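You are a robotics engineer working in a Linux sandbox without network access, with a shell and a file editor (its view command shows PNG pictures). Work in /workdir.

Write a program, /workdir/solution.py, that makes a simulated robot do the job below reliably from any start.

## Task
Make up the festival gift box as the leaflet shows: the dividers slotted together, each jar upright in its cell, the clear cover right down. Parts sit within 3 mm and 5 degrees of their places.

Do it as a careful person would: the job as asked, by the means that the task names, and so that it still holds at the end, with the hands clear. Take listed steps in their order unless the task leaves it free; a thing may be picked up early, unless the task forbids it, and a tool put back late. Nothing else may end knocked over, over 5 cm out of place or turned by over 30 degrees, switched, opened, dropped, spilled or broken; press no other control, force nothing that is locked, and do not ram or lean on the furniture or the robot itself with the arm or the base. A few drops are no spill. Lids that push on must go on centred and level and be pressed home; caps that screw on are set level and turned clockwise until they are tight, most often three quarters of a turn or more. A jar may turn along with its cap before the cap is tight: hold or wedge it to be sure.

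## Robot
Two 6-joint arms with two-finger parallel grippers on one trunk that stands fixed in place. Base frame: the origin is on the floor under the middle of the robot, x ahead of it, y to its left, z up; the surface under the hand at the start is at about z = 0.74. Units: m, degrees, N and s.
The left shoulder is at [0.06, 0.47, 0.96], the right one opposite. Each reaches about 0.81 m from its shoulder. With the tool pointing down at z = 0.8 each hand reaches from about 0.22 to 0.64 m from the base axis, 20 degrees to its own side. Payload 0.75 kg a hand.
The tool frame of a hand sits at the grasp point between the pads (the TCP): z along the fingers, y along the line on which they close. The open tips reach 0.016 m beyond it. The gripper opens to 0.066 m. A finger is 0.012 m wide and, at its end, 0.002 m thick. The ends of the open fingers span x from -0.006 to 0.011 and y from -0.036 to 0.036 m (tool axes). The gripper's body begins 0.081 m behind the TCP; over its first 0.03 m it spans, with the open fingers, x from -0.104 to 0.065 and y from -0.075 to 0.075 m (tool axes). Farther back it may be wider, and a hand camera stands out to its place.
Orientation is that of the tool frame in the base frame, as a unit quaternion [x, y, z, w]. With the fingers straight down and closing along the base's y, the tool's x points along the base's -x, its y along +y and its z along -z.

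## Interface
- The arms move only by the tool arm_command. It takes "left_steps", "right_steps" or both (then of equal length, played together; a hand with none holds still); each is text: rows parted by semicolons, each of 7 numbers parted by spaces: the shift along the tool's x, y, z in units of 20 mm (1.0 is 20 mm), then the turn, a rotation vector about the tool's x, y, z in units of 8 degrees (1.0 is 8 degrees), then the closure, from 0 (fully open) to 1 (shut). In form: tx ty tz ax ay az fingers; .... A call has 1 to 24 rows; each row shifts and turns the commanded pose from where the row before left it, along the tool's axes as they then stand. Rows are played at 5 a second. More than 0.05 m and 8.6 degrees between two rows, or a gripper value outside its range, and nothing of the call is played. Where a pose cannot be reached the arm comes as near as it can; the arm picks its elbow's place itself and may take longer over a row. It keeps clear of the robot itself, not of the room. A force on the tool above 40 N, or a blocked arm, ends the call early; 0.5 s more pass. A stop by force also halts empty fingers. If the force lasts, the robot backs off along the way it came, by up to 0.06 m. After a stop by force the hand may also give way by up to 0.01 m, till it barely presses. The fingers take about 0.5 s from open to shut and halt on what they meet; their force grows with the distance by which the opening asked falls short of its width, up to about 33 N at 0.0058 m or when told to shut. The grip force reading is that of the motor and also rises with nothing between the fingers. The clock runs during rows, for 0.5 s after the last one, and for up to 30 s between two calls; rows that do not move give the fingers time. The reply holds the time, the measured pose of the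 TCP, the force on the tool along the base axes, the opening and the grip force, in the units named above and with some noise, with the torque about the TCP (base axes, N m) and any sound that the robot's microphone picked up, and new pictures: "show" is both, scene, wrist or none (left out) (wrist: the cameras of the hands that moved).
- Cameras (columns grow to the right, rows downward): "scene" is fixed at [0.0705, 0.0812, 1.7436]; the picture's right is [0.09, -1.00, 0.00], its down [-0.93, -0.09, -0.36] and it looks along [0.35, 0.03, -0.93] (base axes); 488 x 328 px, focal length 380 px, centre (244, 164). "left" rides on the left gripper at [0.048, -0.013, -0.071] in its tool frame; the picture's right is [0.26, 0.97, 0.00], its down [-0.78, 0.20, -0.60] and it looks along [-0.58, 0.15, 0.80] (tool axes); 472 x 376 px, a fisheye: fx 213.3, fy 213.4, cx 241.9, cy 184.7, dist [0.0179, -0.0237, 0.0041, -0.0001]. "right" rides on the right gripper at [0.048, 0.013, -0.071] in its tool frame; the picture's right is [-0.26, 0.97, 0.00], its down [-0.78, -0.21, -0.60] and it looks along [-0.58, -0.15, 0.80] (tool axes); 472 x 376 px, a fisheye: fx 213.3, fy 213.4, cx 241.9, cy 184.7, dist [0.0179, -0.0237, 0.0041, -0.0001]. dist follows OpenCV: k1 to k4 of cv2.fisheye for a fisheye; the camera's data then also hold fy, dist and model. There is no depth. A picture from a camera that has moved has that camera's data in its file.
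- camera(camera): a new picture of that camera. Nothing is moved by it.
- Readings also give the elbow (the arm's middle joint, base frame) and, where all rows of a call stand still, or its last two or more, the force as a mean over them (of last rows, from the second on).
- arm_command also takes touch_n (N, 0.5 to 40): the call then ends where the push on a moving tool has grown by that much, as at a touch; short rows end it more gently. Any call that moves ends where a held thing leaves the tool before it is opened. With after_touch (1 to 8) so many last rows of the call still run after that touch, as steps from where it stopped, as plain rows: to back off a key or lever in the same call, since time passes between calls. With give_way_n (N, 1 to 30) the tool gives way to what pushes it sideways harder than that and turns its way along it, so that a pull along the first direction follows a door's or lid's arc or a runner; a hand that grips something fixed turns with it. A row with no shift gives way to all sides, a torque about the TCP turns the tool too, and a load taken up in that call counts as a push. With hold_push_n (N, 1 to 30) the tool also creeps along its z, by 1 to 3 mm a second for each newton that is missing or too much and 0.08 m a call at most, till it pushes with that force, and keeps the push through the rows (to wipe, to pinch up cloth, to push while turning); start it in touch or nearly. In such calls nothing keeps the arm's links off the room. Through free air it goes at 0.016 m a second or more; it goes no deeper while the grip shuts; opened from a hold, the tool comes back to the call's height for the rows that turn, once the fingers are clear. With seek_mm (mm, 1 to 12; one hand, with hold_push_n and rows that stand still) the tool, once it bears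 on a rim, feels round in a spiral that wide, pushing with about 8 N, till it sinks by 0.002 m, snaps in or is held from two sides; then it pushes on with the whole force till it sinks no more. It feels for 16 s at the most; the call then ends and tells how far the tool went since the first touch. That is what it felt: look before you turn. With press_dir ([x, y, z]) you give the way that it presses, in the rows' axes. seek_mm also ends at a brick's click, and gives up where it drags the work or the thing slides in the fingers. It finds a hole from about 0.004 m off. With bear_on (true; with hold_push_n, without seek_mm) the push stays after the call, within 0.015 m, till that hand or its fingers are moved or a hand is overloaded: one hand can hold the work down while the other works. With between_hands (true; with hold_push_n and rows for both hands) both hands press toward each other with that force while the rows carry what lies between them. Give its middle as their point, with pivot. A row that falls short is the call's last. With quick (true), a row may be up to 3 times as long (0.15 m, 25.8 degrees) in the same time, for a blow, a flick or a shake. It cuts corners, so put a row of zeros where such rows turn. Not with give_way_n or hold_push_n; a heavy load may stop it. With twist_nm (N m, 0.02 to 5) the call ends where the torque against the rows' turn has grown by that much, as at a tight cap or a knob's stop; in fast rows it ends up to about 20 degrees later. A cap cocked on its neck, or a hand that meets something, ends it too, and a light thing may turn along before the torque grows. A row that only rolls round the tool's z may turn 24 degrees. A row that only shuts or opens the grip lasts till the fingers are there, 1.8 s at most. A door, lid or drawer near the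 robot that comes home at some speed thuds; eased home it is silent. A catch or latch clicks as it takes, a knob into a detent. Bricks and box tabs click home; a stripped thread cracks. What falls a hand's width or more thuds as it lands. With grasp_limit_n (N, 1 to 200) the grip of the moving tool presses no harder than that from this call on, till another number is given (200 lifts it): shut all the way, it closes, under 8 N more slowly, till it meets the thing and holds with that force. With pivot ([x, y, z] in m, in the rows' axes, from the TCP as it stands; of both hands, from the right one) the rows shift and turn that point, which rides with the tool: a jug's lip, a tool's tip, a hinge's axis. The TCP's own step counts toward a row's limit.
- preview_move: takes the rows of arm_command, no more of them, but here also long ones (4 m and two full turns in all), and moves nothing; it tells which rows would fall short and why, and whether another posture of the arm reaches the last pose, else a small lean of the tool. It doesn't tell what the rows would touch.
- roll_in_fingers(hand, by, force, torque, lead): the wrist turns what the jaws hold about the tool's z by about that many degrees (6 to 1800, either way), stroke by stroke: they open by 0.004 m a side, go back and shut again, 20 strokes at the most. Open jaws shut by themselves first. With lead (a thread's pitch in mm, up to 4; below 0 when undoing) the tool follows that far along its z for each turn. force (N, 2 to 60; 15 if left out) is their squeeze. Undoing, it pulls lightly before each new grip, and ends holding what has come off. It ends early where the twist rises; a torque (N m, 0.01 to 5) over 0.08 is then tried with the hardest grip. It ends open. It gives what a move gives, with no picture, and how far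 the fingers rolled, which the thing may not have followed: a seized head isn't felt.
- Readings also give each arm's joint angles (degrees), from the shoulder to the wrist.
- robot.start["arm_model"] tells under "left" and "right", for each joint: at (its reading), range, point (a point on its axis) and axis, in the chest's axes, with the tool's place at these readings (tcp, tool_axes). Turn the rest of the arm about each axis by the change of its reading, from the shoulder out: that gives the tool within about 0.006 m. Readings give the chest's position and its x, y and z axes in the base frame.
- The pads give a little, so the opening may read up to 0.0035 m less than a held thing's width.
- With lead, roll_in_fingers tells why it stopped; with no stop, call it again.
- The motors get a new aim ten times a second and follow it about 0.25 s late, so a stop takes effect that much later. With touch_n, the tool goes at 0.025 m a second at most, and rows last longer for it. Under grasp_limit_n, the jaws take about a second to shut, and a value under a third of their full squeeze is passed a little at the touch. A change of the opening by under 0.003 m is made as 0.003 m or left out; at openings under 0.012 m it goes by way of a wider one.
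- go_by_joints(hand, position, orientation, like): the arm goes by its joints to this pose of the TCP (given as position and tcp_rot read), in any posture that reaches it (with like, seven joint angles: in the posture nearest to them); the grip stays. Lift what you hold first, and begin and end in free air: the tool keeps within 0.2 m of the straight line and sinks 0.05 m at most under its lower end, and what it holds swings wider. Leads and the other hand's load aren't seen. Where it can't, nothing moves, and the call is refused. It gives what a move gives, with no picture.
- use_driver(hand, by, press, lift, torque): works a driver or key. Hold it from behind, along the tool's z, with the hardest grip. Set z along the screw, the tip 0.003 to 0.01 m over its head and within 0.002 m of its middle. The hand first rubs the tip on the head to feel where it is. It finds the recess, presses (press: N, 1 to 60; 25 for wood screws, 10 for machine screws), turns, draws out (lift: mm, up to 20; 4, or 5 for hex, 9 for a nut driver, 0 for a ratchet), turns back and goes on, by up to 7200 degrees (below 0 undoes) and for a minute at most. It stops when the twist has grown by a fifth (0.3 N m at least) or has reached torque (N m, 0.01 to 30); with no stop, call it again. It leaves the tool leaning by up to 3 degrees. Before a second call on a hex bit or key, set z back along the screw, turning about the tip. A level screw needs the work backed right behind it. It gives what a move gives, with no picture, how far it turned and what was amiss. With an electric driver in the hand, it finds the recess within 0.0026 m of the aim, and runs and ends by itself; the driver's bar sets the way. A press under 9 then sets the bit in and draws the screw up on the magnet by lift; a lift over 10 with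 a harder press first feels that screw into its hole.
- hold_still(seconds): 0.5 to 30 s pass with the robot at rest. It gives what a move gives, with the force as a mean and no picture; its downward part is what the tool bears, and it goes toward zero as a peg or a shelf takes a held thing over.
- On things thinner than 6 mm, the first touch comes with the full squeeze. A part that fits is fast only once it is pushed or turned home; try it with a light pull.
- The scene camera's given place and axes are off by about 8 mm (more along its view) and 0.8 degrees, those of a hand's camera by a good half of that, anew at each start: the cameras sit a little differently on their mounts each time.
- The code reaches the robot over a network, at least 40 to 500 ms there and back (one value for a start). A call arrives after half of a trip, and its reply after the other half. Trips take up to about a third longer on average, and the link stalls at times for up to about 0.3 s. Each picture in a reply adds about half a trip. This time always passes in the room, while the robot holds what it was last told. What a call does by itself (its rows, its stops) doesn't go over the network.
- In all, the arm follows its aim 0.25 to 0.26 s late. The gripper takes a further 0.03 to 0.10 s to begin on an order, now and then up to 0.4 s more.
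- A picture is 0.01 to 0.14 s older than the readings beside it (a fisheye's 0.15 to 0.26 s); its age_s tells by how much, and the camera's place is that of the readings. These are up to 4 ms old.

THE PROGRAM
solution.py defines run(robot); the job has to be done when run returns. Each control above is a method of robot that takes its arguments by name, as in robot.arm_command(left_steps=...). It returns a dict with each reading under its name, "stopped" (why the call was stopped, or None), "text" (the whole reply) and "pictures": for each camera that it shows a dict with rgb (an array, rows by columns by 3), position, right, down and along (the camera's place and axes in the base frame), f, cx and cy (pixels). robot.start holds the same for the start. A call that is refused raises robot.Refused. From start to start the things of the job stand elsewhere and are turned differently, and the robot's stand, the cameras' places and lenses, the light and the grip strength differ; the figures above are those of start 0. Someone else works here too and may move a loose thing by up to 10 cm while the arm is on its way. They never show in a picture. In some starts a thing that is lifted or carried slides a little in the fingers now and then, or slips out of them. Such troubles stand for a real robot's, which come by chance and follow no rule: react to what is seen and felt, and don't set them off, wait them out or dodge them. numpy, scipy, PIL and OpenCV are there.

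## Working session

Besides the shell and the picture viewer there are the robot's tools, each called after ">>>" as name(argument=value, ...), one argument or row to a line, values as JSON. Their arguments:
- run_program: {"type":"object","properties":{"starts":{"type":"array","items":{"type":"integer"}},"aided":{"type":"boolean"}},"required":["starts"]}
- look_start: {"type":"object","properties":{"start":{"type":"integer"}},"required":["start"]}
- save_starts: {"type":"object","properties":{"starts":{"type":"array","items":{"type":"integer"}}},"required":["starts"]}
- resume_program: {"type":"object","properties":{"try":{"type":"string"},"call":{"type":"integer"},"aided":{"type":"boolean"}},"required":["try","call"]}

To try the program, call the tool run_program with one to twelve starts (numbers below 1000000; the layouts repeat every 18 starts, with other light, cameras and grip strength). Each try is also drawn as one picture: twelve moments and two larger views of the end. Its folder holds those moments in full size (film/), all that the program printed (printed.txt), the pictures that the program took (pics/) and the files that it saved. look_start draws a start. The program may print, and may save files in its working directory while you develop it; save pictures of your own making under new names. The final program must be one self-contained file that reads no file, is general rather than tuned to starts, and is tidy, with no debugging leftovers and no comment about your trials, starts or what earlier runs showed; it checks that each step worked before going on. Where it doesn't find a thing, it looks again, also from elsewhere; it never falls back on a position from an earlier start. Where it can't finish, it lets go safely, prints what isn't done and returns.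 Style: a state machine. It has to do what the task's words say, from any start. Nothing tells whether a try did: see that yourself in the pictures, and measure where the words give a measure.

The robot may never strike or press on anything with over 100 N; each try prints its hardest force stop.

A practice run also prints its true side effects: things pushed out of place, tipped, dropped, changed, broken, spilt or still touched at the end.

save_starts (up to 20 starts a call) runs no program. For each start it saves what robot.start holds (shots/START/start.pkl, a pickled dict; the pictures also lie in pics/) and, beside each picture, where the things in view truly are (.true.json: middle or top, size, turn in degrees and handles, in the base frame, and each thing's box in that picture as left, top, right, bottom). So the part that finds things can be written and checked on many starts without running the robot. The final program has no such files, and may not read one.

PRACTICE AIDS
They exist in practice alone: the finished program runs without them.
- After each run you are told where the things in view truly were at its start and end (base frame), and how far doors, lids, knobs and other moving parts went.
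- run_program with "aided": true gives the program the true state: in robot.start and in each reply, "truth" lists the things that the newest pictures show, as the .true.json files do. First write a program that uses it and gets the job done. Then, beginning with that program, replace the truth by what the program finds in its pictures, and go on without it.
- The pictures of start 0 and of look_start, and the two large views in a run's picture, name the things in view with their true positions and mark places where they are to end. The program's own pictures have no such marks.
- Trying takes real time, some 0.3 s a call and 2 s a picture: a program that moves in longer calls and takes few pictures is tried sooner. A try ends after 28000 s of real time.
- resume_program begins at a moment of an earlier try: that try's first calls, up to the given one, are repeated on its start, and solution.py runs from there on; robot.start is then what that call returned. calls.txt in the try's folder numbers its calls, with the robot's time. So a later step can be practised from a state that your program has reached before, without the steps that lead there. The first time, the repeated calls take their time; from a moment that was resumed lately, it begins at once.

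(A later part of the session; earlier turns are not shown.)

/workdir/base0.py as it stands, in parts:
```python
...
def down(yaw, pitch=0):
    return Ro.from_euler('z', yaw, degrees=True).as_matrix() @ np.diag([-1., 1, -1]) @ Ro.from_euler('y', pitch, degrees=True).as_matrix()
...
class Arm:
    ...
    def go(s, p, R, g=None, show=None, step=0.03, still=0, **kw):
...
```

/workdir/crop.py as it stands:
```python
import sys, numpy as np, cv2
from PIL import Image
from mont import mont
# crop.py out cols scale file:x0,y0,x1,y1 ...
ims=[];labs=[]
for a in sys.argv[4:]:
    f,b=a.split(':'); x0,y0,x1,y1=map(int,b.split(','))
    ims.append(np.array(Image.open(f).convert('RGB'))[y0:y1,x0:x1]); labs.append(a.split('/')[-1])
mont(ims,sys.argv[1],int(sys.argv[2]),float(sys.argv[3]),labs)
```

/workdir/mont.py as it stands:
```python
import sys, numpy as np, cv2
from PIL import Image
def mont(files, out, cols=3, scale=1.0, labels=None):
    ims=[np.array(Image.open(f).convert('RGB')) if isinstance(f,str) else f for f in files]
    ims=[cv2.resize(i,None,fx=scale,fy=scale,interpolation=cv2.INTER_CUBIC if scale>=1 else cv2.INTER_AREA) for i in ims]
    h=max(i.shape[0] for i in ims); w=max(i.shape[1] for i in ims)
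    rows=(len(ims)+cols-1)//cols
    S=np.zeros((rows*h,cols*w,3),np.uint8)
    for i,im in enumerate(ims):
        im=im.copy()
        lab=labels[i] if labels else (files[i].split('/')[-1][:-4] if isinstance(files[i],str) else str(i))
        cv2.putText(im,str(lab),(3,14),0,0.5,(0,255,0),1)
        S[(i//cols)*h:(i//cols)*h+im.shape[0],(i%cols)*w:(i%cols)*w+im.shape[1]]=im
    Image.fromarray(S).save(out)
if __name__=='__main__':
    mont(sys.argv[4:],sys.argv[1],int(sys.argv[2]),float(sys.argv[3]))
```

>>> run_program(
  starts=[0],
  aided=true,
)

```text
start 0: the program ran to its end; ended at 43 s after 23 calls; force stops 0; side effects: none; picture: runs/006_start0/film.png
truly, at the start (base frame, m): gift box middle [0.461, 0.048, 0.757], turned -90.0 degrees; card divider middle [0.281, -0.218, 0.764], turned -90.0 degrees; card divider middle [0.316, -0.218, 0.764], turned -90.0 degrees; card divider middle [0.351, -0.218, 0.764], turned -90.0 degrees; card divider middle [0.386, -0.218, 0.764], turned -90.0 degrees; aloo sev jar middle [0.392, 0.283, 0.77], turned -109.0 degrees; ratlami sev jar middle [0.453, 0.357, 0.77], turned -72.0 degrees; aloo sev jar middle [0.317, 0.344, 0.77], turned -85.0 degrees; ratlami sev jar middle [0.331, 0.209, 0.77], turned -98.0 degrees; gathiya jar middle [0.466, 0.222, 0.77], turned -61.0 degrees; ratlami sev jar middle [0.459, 0.29, 0.77], turned -74.0 degrees; aloo sev jar middle [0.324, 0.277, 0.77], turned -87.0 degrees; ratlami sev jar middle [0.398, 0.215, 0.77], turned -100.0 degrees; aloo sev jar middle [0.385, 0.351, 0.77], turned -63.0 degrees; clear cover middle [0.514, -0.223, 0.789], turned -173.0 degrees; divider board middle [0.431, -0.218, 0.749], turned -90.0 degrees
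truly, at the end (base frame, m): gift box middle [0.388, -0.024, 0.757], turned -90.0 degrees; card divider middle [0.281, -0.218, 0.764], turned -90.0 degrees; card divider middle [0.316, -0.218, 0.764], turned -90.0 degrees; card divider middle [0.351, -0.218, 0.764], turned -90.0 degrees; card divider middle [0.386, -0.218, 0.764], turned -90.0 degrees; aloo sev jar middle [0.392, 0.283, 0.77], turned -109.0 degrees; ratlami sev jar middle [0.453, 0.357, 0.77], turned -72.0 degrees; aloo sev jar middle [0.317, 0.344, 0.77], turned -85.0 degrees; ratlami sev jar middle [0.331, 0.209, 0.77], turned -98.0 degrees; gathiya jar middle [0.466, 0.222, 0.77], turned -61.0 degrees; ratlami sev jar middle [0.459, 0.29, 0.77], turned -74.0 degrees; aloo sev jar middle [0.324, 0.277, 0.77], turned -87.0 degrees; ratlami sev jar middle [0.398, 0.215, 0.77], turned -100.0 degrees; aloo sev jar middle [0.385, 0.351, 0.77], turned -63.0 degrees; clear cover middle [0.514, -0.223, 0.789], turned -173.0 degrees; divider board middle [0.431, -0.218, 0.749], turned -90.0 degrees
0.0, 1.0, 0.0], [0.0, 0.0, 1.0]]
6 l cq [51.24 41.6  84.11  0.04 54.33 51.16] q-cq [-0.27  1.88 -0.6  -0.39  0.38 -0.15] e [  0.2   5.1 -13.4] F [6.1, -7.5, -3.2] None 
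7 l cq [51.24 41.6  84.11  0.04 54.33 51.16] q-cq [-0.24  1.72 -0.47 -0.41  0.25 -0.12] e [  0.2   4.9 -12.6] F [5.4, -5.3, -2.8] None 
8 l cq [51.24 29.93 77.64  0.04 72.47 51.18] q-cq [-0.17  1.7   0.47 -0.29 -0.18 -0.08] e [ -0.5   4.5 -16.7] F [-0.4, 0.9, -3.3] None 
9 l cq [ 27.4   -3.58 122.13   0.02  61.49  27.34] q-cq [ 0.27  1.28 -0.6   0.08  0.19  0.12] e [ 1.  -2.4 -4.1] F [6.9, -3.6, 0.0] None 
{'name': 'gift box', 'centre': [0.388, -0.023, 0.757], 'size': [0.188, 0.188, 0.035], 'yaw': -90.0, 'tilt': 0, 'foot_top_z': [0.74, 0.775]}
10 r cq [53.72 47.22 54.37  0.03 78.44 53.66] q-cq [-0.26 -0.59  0.54  0.37 -0.25 -0.22] e [ 0.7 -1.2  2.9] F [-8.3, -11.8, -1.7] None 
11 r cq [53.72 50.65 57.69  0.04 71.69 53.66] q-cq [-0.21 -0.94 -0.24  0.38  0.3  -0.09] e [ 2.1  1.6 10.3] F [2.1, 2.3, 2.7] None 
12 r cq [56.74 49.96 67.35  0.04 62.72 56.68] q-cq [-0.13  0.16  0.12  0.43 -0.02 -0.1 ] e [-0.7 -0.9 -2. ] F [5.1, 6.3, -0.3] None 
13 r cq [55.21 46.05 75.18  0.04 58.79 55.14] q-cq [ 0.32  1.5  -0.74  0.43  0.33  0.21] e [ -4.3   1.  -10.1] F [5.8, 9.8, -3.2] None 
14 r cq [53.72 54.27 58.7   0.04 67.06 53.65] q-cq [ 0.28 -0.88  0.58  0.44 -0.26  0.34] e [-3.   2.9  5.7] F [-7.9, -10.7, 1.9] None 
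15 r cq [53.72 49.12 56.65  0.04 74.26 53.66] q-cq [ 0.31  1.49  0.87  0.03 -0.64  0.3 ] e [ -5.9  -2.8 -18.7] F [-1.5, -1.7, -3.8] None 
16 r cq [ 53.12  47.96  60.88  -0.03  71.2  -36.92] q-cq [ 0.12  1.38 -0.02  0.01  0.26  0.28] e [ -3.5  -2.8 -13. ] F [-0.8, 1.1, -1.9] None 
17 r cq [ 51.49  48.45  70.38  -0.04  61.21 -38.55] q-cq [ 0.19  0.97 -0.52  0.25  0.45  0.23] e [-3.   0.2 -6.5] F [6.1, 7.6, -2.2] None 
18 r cq [ 51.49  42.04  68.07  -0.03  69.92 -38.55] q-cq [ 0.2   1.44  0.44  0.21 -0.17  0.13] e [ -5.1  -2.3 -15.3] F [-0.4, -2.1, -3.5] None 
19 r cq [52.19 38.12 77.45  0.   64.48  7.14] q-cq [-0.15  1.53 -0.67  0.25  0.46 -0.18] e [ -0.4  -1.4 -10.3] F [7.0, 8.8, -2.7] None 
20 r cq [ 46.41   7.95 116.38  -0.04  55.71 -43.61] q-cq [ 0.25  0.47 -0.11  0.16  0.32  0.32] e [-2.2  0.6 -2.4] F [4.7, 5.8, -1.3] None 
21 r cq [ 48.77  13.7  122.81  -0.05  43.53 -41.25] q-cq [-0.09 -1.23 -0.39  0.21  0.35 -0.24] e [3.  3.4 8.7] F [1.8, 1.4, 3.9] None 
22 r cq [ 48.77  18.3  123.71  -0.05  38.03 -41.24] q-cq [-0.12 -1.03 -0.41  0.24  0.16 -0.15] e [3.8 4.  7.4] F [1.1, 2.3, 1.9] None
```

```bash
cd /workdir; head -c 1800 runs/006_start0/printed.txt | cut -c1-220 | grep -v "^right_\|^chest"; python3 mont.py v/a.png 4 0.8 $(ls runs/006_start0/pics/*.png | grep -v 000_)
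```

```text
1 r cq [ 43.01   7.64 107.97   0.03  64.43  42.95] q-cq [-0.04  1.36 -0.78  0.51  0.25 -0.14] e [ 1.   2.8 -5.1] F [4.8, 5.1, 1.0] None 
2 l cq [40.2  38.96 65.73  0.03 75.35 40.15] q-cq [-0.04 -0.45  0.11 -0.01  0.51 -0.15] e [-1.   1.4  3.6] F [-7.0, 7.2, -1.1] None 
3 l cq [40.2  44.21 70.16  0.03 65.67 40.14] q-cq [ 0.02  0.13 -1.56 -0.05  1.02 -0.08] e [ 3.7 -3.1  6.3] F [1.5, -1.7, 2.1] None 
4 l cq [40.2  48.34 71.03  0.03 60.66 40.14] q-cq [ 0.04 -0.2  -1.02 -0.05  0.81 -0.05] e [ 2.9 -2.7  6.5] F [2.2, -2.2, 2.9] None 
5 l cq [40.2  48.34 71.03  0.03 60.66 40.14] q-cq [ 0.06 -0.12 -0.55 -0.05  0.26 -0.03] e [ 1.9 -2.1  3.6] F [2.9, -1.6, 0.9] None 
t: 8.8
left_position: [0.4629, 0.1289, 0.7716]
left_tcp_rot: [0.001, 1.0, -0.002, 0.003]
left_ft_force: [2.9, -1.6, 0.9]
left_mean force: [2.22, -1.81, 2.0]
left_moment: [0.14, 0.16, -0.03]
left_gripper_width: 0.0
left_gripper_force: 25.8
left_joint angles: [40.3, 48.2, 0.0, 70.5, 0.0, 61.0, 40.1]
left_elbow: [0.2611, 0.2999, 1.115]
left joints allow a turn about the tool's z of: [210.0, -130.0]
6 l cq [51.24 41.6  84.11  0.04 54.33 51.16] q-cq [-0.27  1.88 -0.6  -0.39  0.38 -0.15] e [  0.2   5.1 -13.4] F [6.1, -7.5, -3.2] None 
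7 l cq [51.24 41.6  84.11  0.04 54.33 51.16] q-cq [-0.24  1.72 -0.47 -0.41  0.25 -0.12] e [  0.2   4.9 -12.6] F [5.4, -5.3, -2.8] None 
8 l cq [51.24 29.
```

View /workdir/v/a.png

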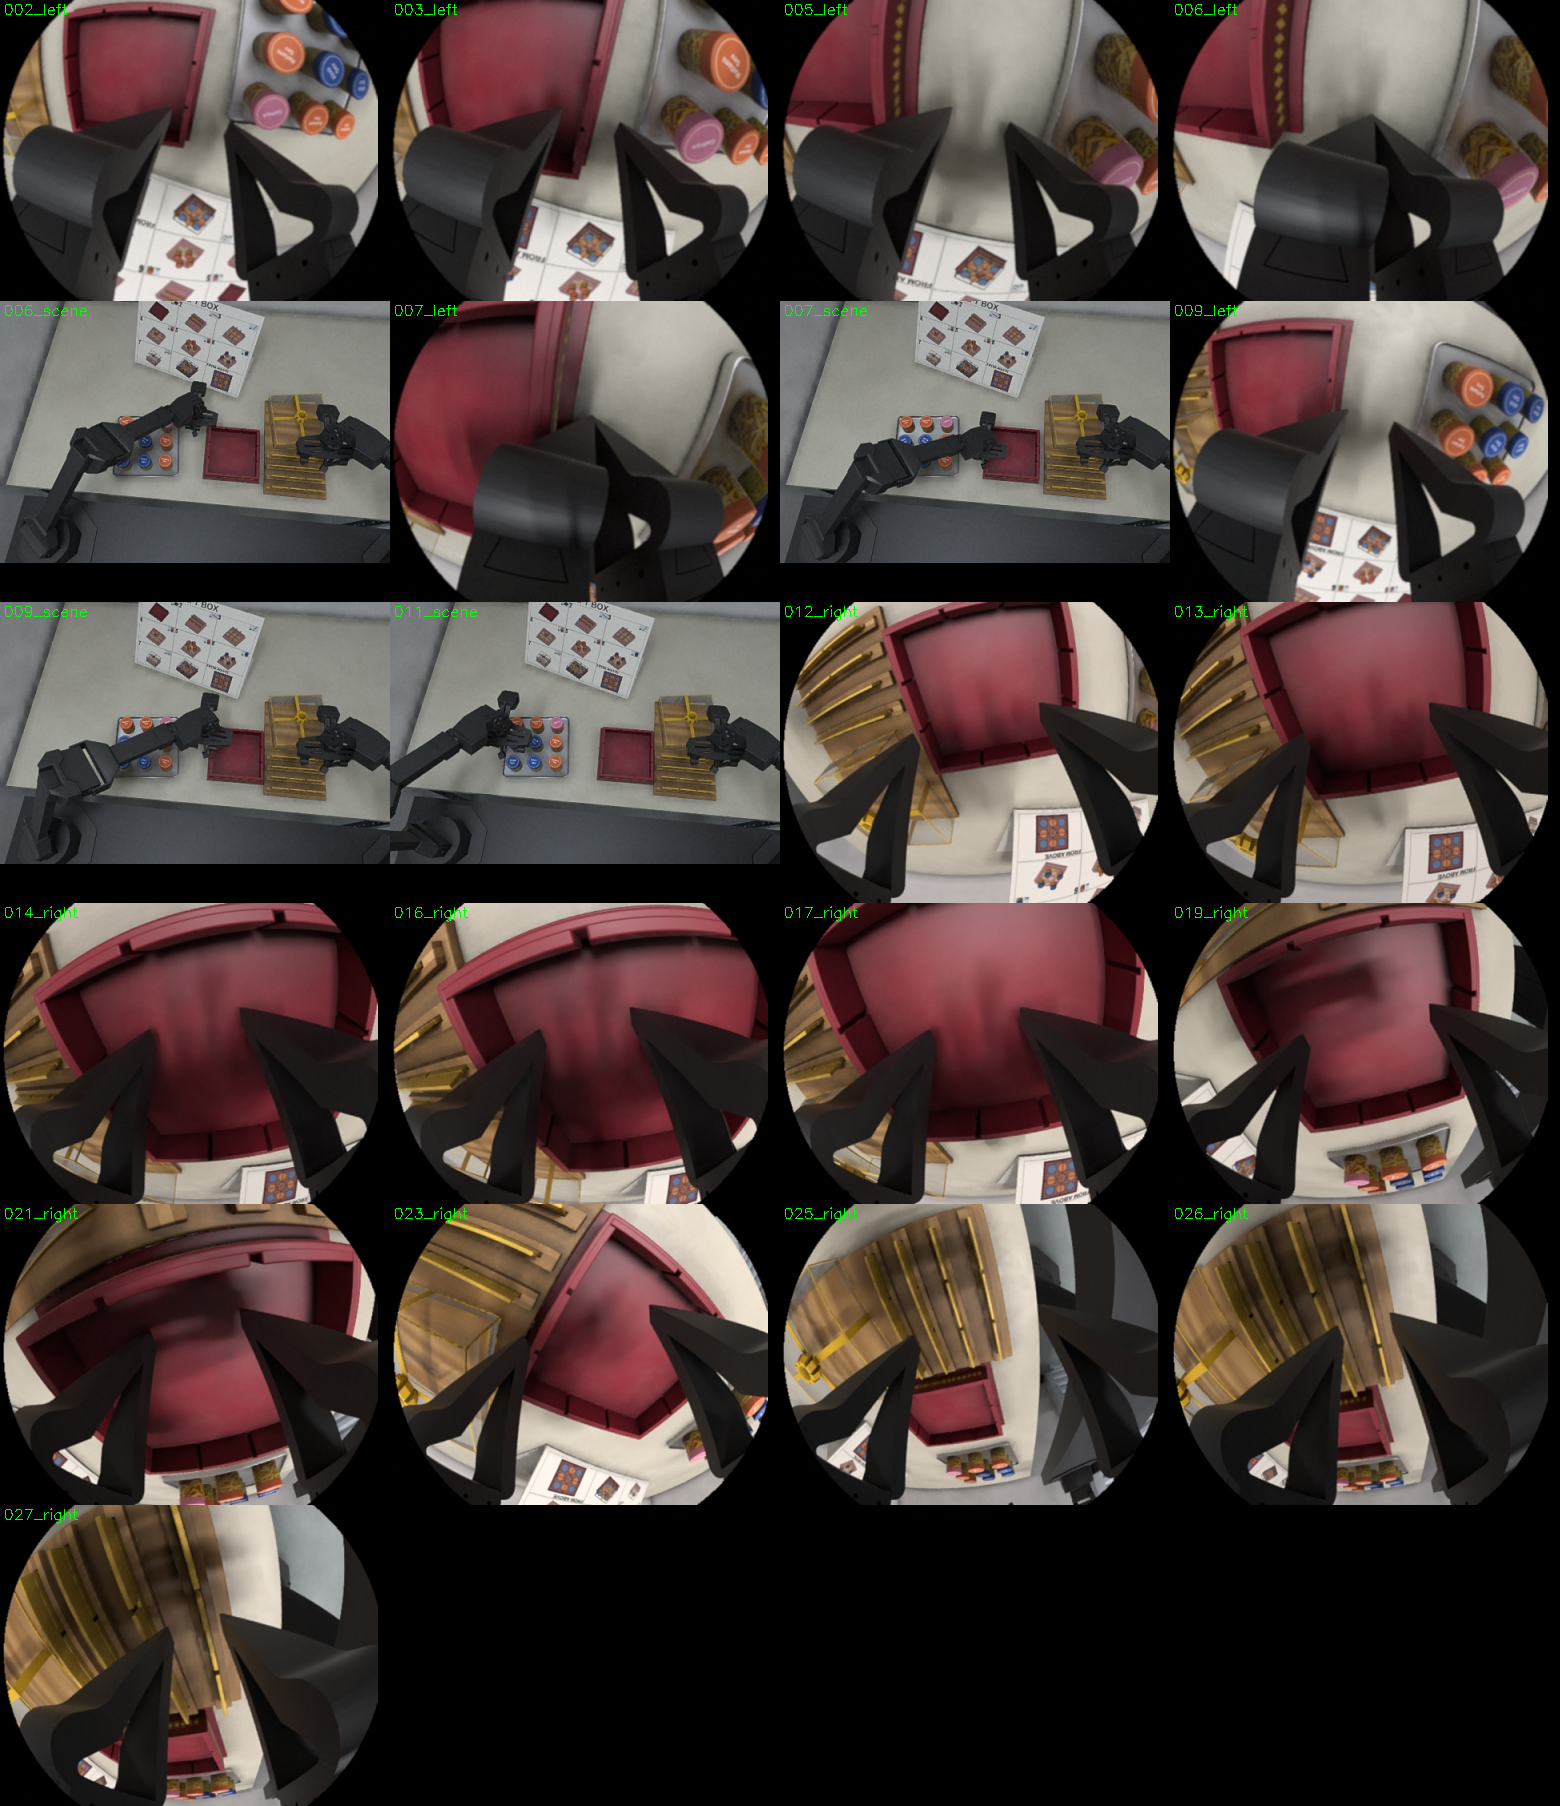

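```bash
cd /workdir; cp base0.py solution.py; cat >> solution.py <<'E'
def run(robot):
    np.set_printoptions(suppress=True, linewidth=200)
    log = []
    print(robot.start.keys())
    robot.start['arm_model']=pickle.load(open('/workdir/shots/0/start.pkl','rb'))['arm_model']
    old=pickle.load(open('/workdir/runs/006_start0/log.pkl','rb'))
    L, Rr = Arm(robot, 'left', log), Arm(robot, 'right', log)
    for A in (L,Rr):
        l=[l for l in old if l['side']==A.side][-1]; A.cp,A.cR=l['cp'],l['cR']
    Rr.g=0.6
    Rr.go([0.281, -0.218, 0.768], down(90), g=0.7, show='wrist', still=2)
    Rr.go([0.281, -0.218, 0.768], down(90), g=1, show='both', still=4)
    print(Rr.d['right_gripper_width'],Rr.d['right_gripper_force'])
    Rr.go([0.281, -0.218, 0.86], down(90), show='both', still=2, step=0.01)
    print(Rr.d['right_gripper_width'],Rr.d['right_gripper_force'])
    Rr.go([0.30, -0.30, 0.90], down(90), show='wrist', still=2)
    L.go([0.388, 0.06, 0.88], down(0), g=0.5)
    L.go([0.388, 0.06, 0.768], down(0), g=0.5, show='wrist')
    L.go([0.388, 0.06, 0.768], down(0), g=1, still=3, show='wrist')
    print(L.d['left_gripper_width'],L.d['left_gripper_force'])
    L.go([0.45, 0.125, 0.785], down(0), step=0.01, show='both')
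    print([t for t in L.d['truth'] if t['name']=='gift box'])
    L.go([0.45-0.05, 0.125-0.02, 0.785], down(40), step=0.01, show='both')
    print([t for t in L.d['truth'] if t['name']=='gift box'])
    L.go(L.cp, L.cR, g=0.6, still=3)
    L.go(L.cp+[0,0,0.1], L.cR, show='both')
    L.go([0.33, 0.33, 0.92], down(0), g=0)
    # look at the held divider with the left camera
    Rr.go([0.33, -0.06, 0.90], down(0), show='wrist', still=2)
    Rl=Ro.from_euler('x',-50,degrees=True).as_matrix()@down(-90)
    L.go([0.33, 0.06, 0.90], Rl, show='both', still=2)
    L.go([0.33, 0.02, 0.87], Rl, show='both', still=2)
    pickle.dump(log, open('log.pkl', 'wb'))
E
```

```text
(no output)
```

>>> resume_program(
  try="006_start0",
  call=23,
  aided=true,
)

```text
start 0: the program ran to its end; ended at 78 s after 15 calls; force stops 0; side effects: gift divider1 is still touched; picture: runs/007_start0/film.png
truly, at the start (base frame, m): gift box middle [0.461, 0.048, 0.757], turned -90.0 degrees; card divider middle [0.281, -0.218, 0.764], turned -90.0 degrees; card divider middle [0.316, -0.218, 0.764], turned -90.0 degrees; card divider middle [0.351, -0.218, 0.764], turned -90.0 degrees; card divider middle [0.386, -0.218, 0.764], turned -90.0 degrees; aloo sev jar middle [0.392, 0.283, 0.77], turned -109.0 degrees; ratlami sev jar middle [0.453, 0.357, 0.77], turned -72.0 degrees; aloo sev jar middle [0.317, 0.344, 0.77], turned -85.0 degrees; ratlami sev jar middle [0.331, 0.209, 0.77], turned -98.0 degrees; gathiya jar middle [0.466, 0.222, 0.77], turned -61.0 degrees; ratlami sev jar middle [0.459, 0.29, 0.77], turned -74.0 degrees; aloo sev jar middle [0.324, 0.277, 0.77], turned -87.0 degrees; ratlami sev jar middle [0.398, 0.215, 0.77], turned -100.0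 degrees; aloo sev jar middle [0.385, 0.351, 0.77], turned -63.0 degrees; clear cover middle [0.514, -0.223, 0.789], turned -173.0 degrees; divider board middle [0.431, -0.218, 0.749], turned -90.0 degrees
truly, at the end (base frame, m): gift box middle [0.44, 0.036, 0.757], turned -57.0 degrees; card divider middle [0.341, -0.073, 0.894], turned -178.0 degrees; card divider middle [0.32, -0.22, 0.764], turned -90.0 degrees; card divider middle [0.354, -0.22, 0.764], turned -90.0 degrees; card divider middle [0.389, -0.22, 0.764], turned -90.0 degrees; aloo sev jar middle [0.392, 0.283, 0.77], turned -109.0 degrees; ratlami sev jar middle [0.453, 0.357, 0.77], turned -72.0 degrees; aloo sev jar middle [0.317, 0.344, 0.77], turned -85.0 degrees; ratlami sev jar middle [0.331, 0.209, 0.77], turned -98.0 degrees; gathiya jar middle [0.466, 0.222, 0.77], turned -61.0 degrees; ratlami sev jar middle [0.459, 0.29, 0.77], turned -74.0 degrees; aloo sev jar middle [0.324, 0.277, 0.77], turned -87.0 degrees; ratlami sev jar middle [0.398, 0.215, 0.77], turned -100.0 degrees; aloo sev jar middle [0.385, 0.351, 0.77], turned -63.0 degrees; clear cover middle [0.516, -0.224, 0.789], turned -172.0 degrees; divider board middle [0.433, -0.219, 0.749], turned -90.0 degrees
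'right_elbow', "right joints allow a turn about the tool's z of", 'chest position', 'chest axes', 'truth', 'pictures', 'arm_model'])
1 r cq [ 48.77  21.91 123.99  -0.06  34.14 -41.24] q-cq [-0.07 -1.05 -0.51  0.28  0.51 -0.14] e [3.6 4.3 7.7] F [2.2, 0.7, 2.7] None 
2 r cq [ 48.77  21.91 123.99  -0.06  34.14 -41.24] q-cq [ 0.05 -0.99 -0.12  0.47 -0.05 -0.18] e [2.  4.1 6.2] F [2.0, 2.0, 13.5] None 
0.0021 33.2
3 r cq [ 48.77   8.27 120.68  -0.04  51.09 -41.26] q-cq [-0.01  0.56  0.78  0.37 -0.56 -0.08] e [-3.6 -2.7 -6.4] F [-0.9, -0.3, -5.2] None 
0.0021 32.5
4 r cq [ 35.34  -3.23 126.18  -0.05  57.09 -54.69] q-cq [ 0.05  0.58  0.    0.61 -0.85 -0.21] e [ 0.7  3.  -3. ] F [4.7, 5.3, -2.4] None 
5 l cq [51.33 38.95 65.75  0.04 75.33 51.27] q-cq [-0.32 -0.74  0.93  0.24 -0.29 -0.26] e [0.1 3.2 2.1] F [-6.6, 8.1, -0.4] None 
6 l cq [51.33 48.33 71.05  0.04 60.64 51.26] q-cq [-0.24 -0.39 -0.58  0.23  0.54 -0.23] e [ 3.  -1.3  6.2] F [1.4, -1.4, 2.1] None 
7 l cq [51.33 48.33 71.05  0.04 60.64 51.26] q-cq [-0.26 -0.18 -0.61  0.12  0.29  0.72] e [ 3.6 -1.3  4.5] F [1.5, -2.2, 8.7] None 
0.0082 32.9
8 l cq [41.49 45.75 72.48  0.03 61.8  41.42] q-cq [ 0.26  1.66 -0.46  0.02 -0.15 -0.21] e [ -3.1  -0.5 -13. ] F [5.7, -6.9, -4.6] None 
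[{'name': 'gift box', 'centre': [0.435, 0.042, 0.758], 'size': [0.188, 0.188, 0.035], 'yaw': -96.0, 'tilt': 0, 'foot_top_z': [0.74, 0.775]}]
9 l cq [47.02 41.83 80.19  0.05 57.98 86.95] q-cq [-0.11  2.09 -1.1  -0.19  0.82 -1.22] e [ -0.6   2.9 -13.3] F [7.1, -7.6, -3.1] None 
[{'name': 'gift box', 'centre': [0.441, 0.036, 0.757], 'size': [0.188, 0.188, 0.035], 'yaw': -58.0, 'tilt': 0, 'foot_top_z': [0.74, 0.775]}]
10 l cq [47.02 41.83 80.19  0.05 57.98 86.95] q-cq [-0.1   1.75 -0.21 -0.02 -0.06 -0.21] e [ -2.1   3.6 -14.3] F [3.4, -4.1, -3.4] None 
11 l cq [47.02 33.14 75.1   0.05 71.76 86.96] q-cq [-0.06  1.7   0.9  -0.14 -0.53 -0.14] e [ -2.9   4.6 -19.1] F [-0.2, 0.7, -4.1] None 
12 l cq [ 27.4   -3.58 122.13   0.02  61.49  27.34] q-cq [-0.24  1.   -0.57  0.47 -0.12 -0.46] e [ 2.7 -1.6 -2.7] F [5.8, -2.6, -1.2] None 
13 r cq [56.62 30.65 76.4   0.04 72.98 56.56] q-cq [-0.17 -1.03  1.16 -0.   -0.96 -0.4 ] e [ 0.4 -2.   3. ] F [-4.7, -8.8, -2.4] None 
14 l cq [  43.59   17.79  113.76   76.67   34.74 -108.02] q-cq [-0.1  -0.7   0.52 -0.61 -0.47  0.48] e [0.3 3.1 1.6] F [-4.4, 4.2, 1.2] None 
15 l cq [  47.73   25.66  107.76   81.38   31.39 -110.3 ] q-cq [-0.15 -0.75  0.5  -0.71 -0.02  0.5 ] e [-0.4  2.8  2.9] F [-4.5, 5.4, 1.3] None
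```

```bash
cd /workdir; python3 mont.py v/a.png 4 0.8 $(ls runs/007_start0/pics/*.png | awk -F/ '$4>="028"')
```

```text
(no output)
```

View /workdir/v/a.png

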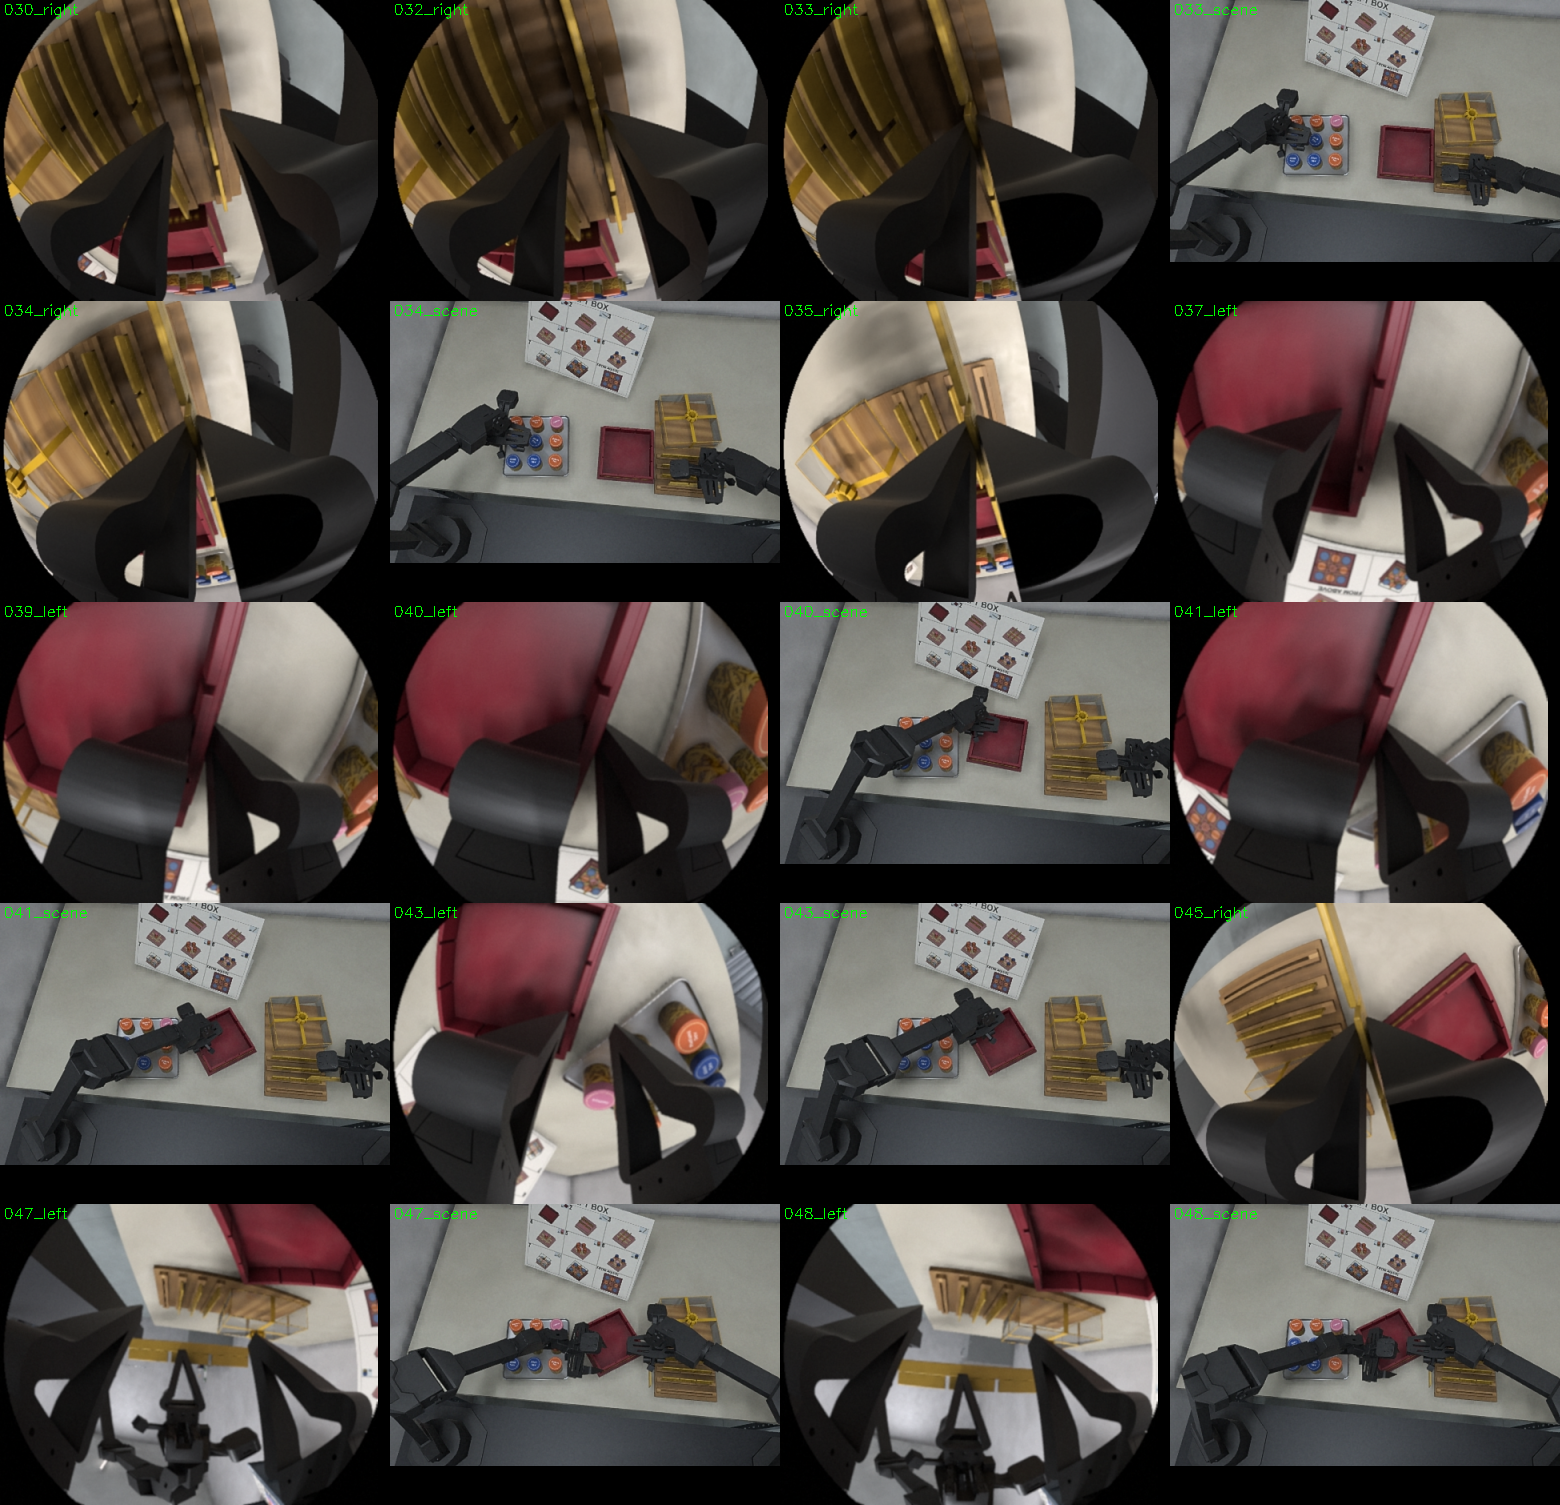

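```bash
cd /workdir; P=runs/007_start0/pics; python3 crop.py v/a.png 2 3.2 $P/016_right.png:40,0,290,200 $P/021_right.png:10,20,260,220 $P/048_left.png:130,150,380,280 $P/006_left.png:30,0,280,200 $P/045_right.png:130,0,380,310 $P/035_right.png:130,0,380,310
```

```text
Traceback (most recent call last):
  File "/workdir/crop.py", line 8, in <module>
    ims.append(np.array(Image.open(f).convert('RGB'))[y0:y1,x0:x1]); labs.append(a.split('/')[-1])
                        ~~~~~~~~~~^^^
FileNotFoundError: [Errno 2] No such file or directory: 'runs/007_start0/pics/016_right.png'
```

View /workdir/v/a.png

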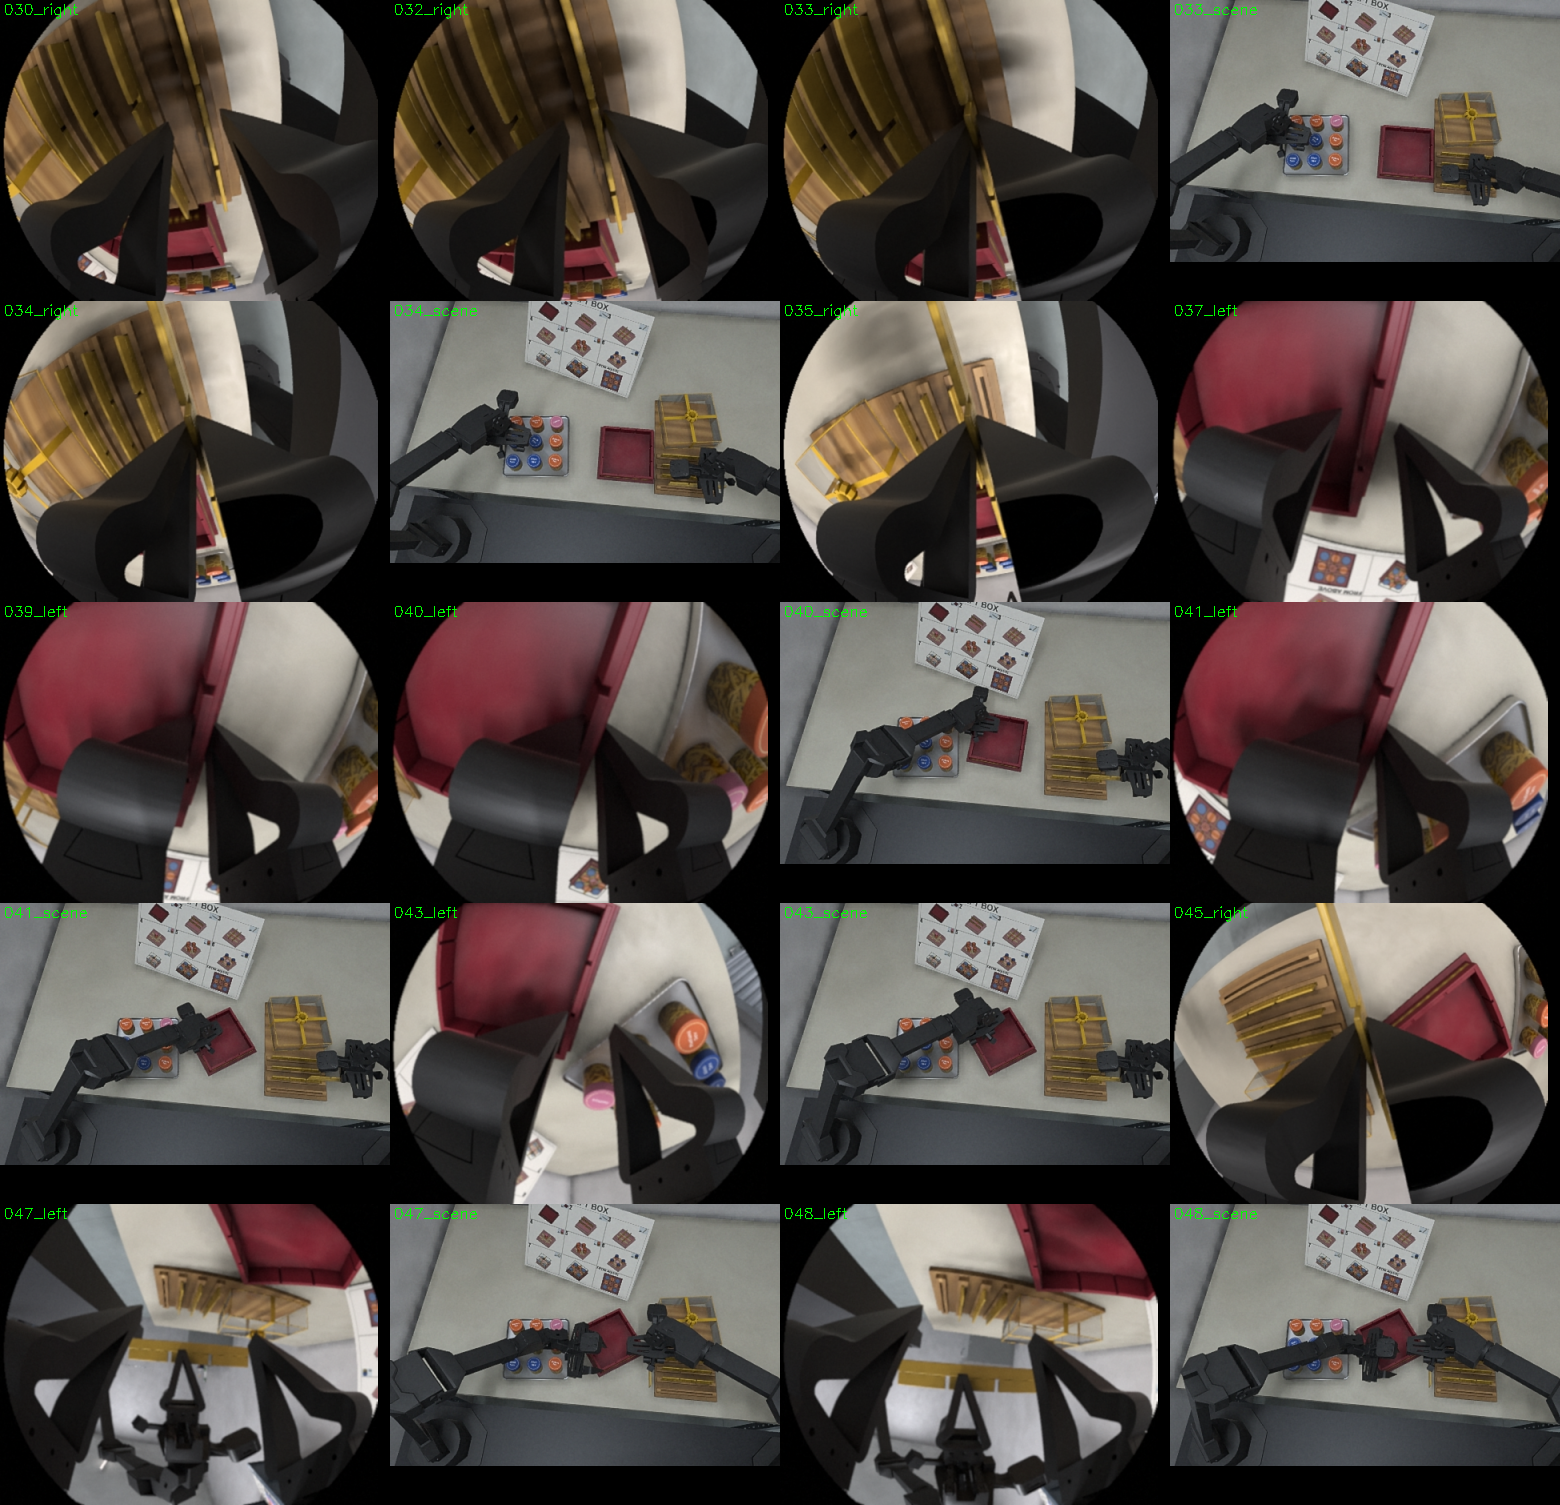

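```bash
cd /workdir; P=runs/007_start0/pics; Q=runs/006_start0/pics; python3 crop.py v/b.png 2 3 $Q/016_right.png:40,0,290,170 $Q/021_right.png:10,20,260,190 $P/048_left.png:130,150,380,280 $Q/006_left.png:30,0,280,170 && python3 crop.py v/c.png 3 3 $P/045_right.png:150,0,310,310 $P/035_right.png:150,0,310,310 $P/034_right.png:150,0,310,310
```

```text
(no output)
```

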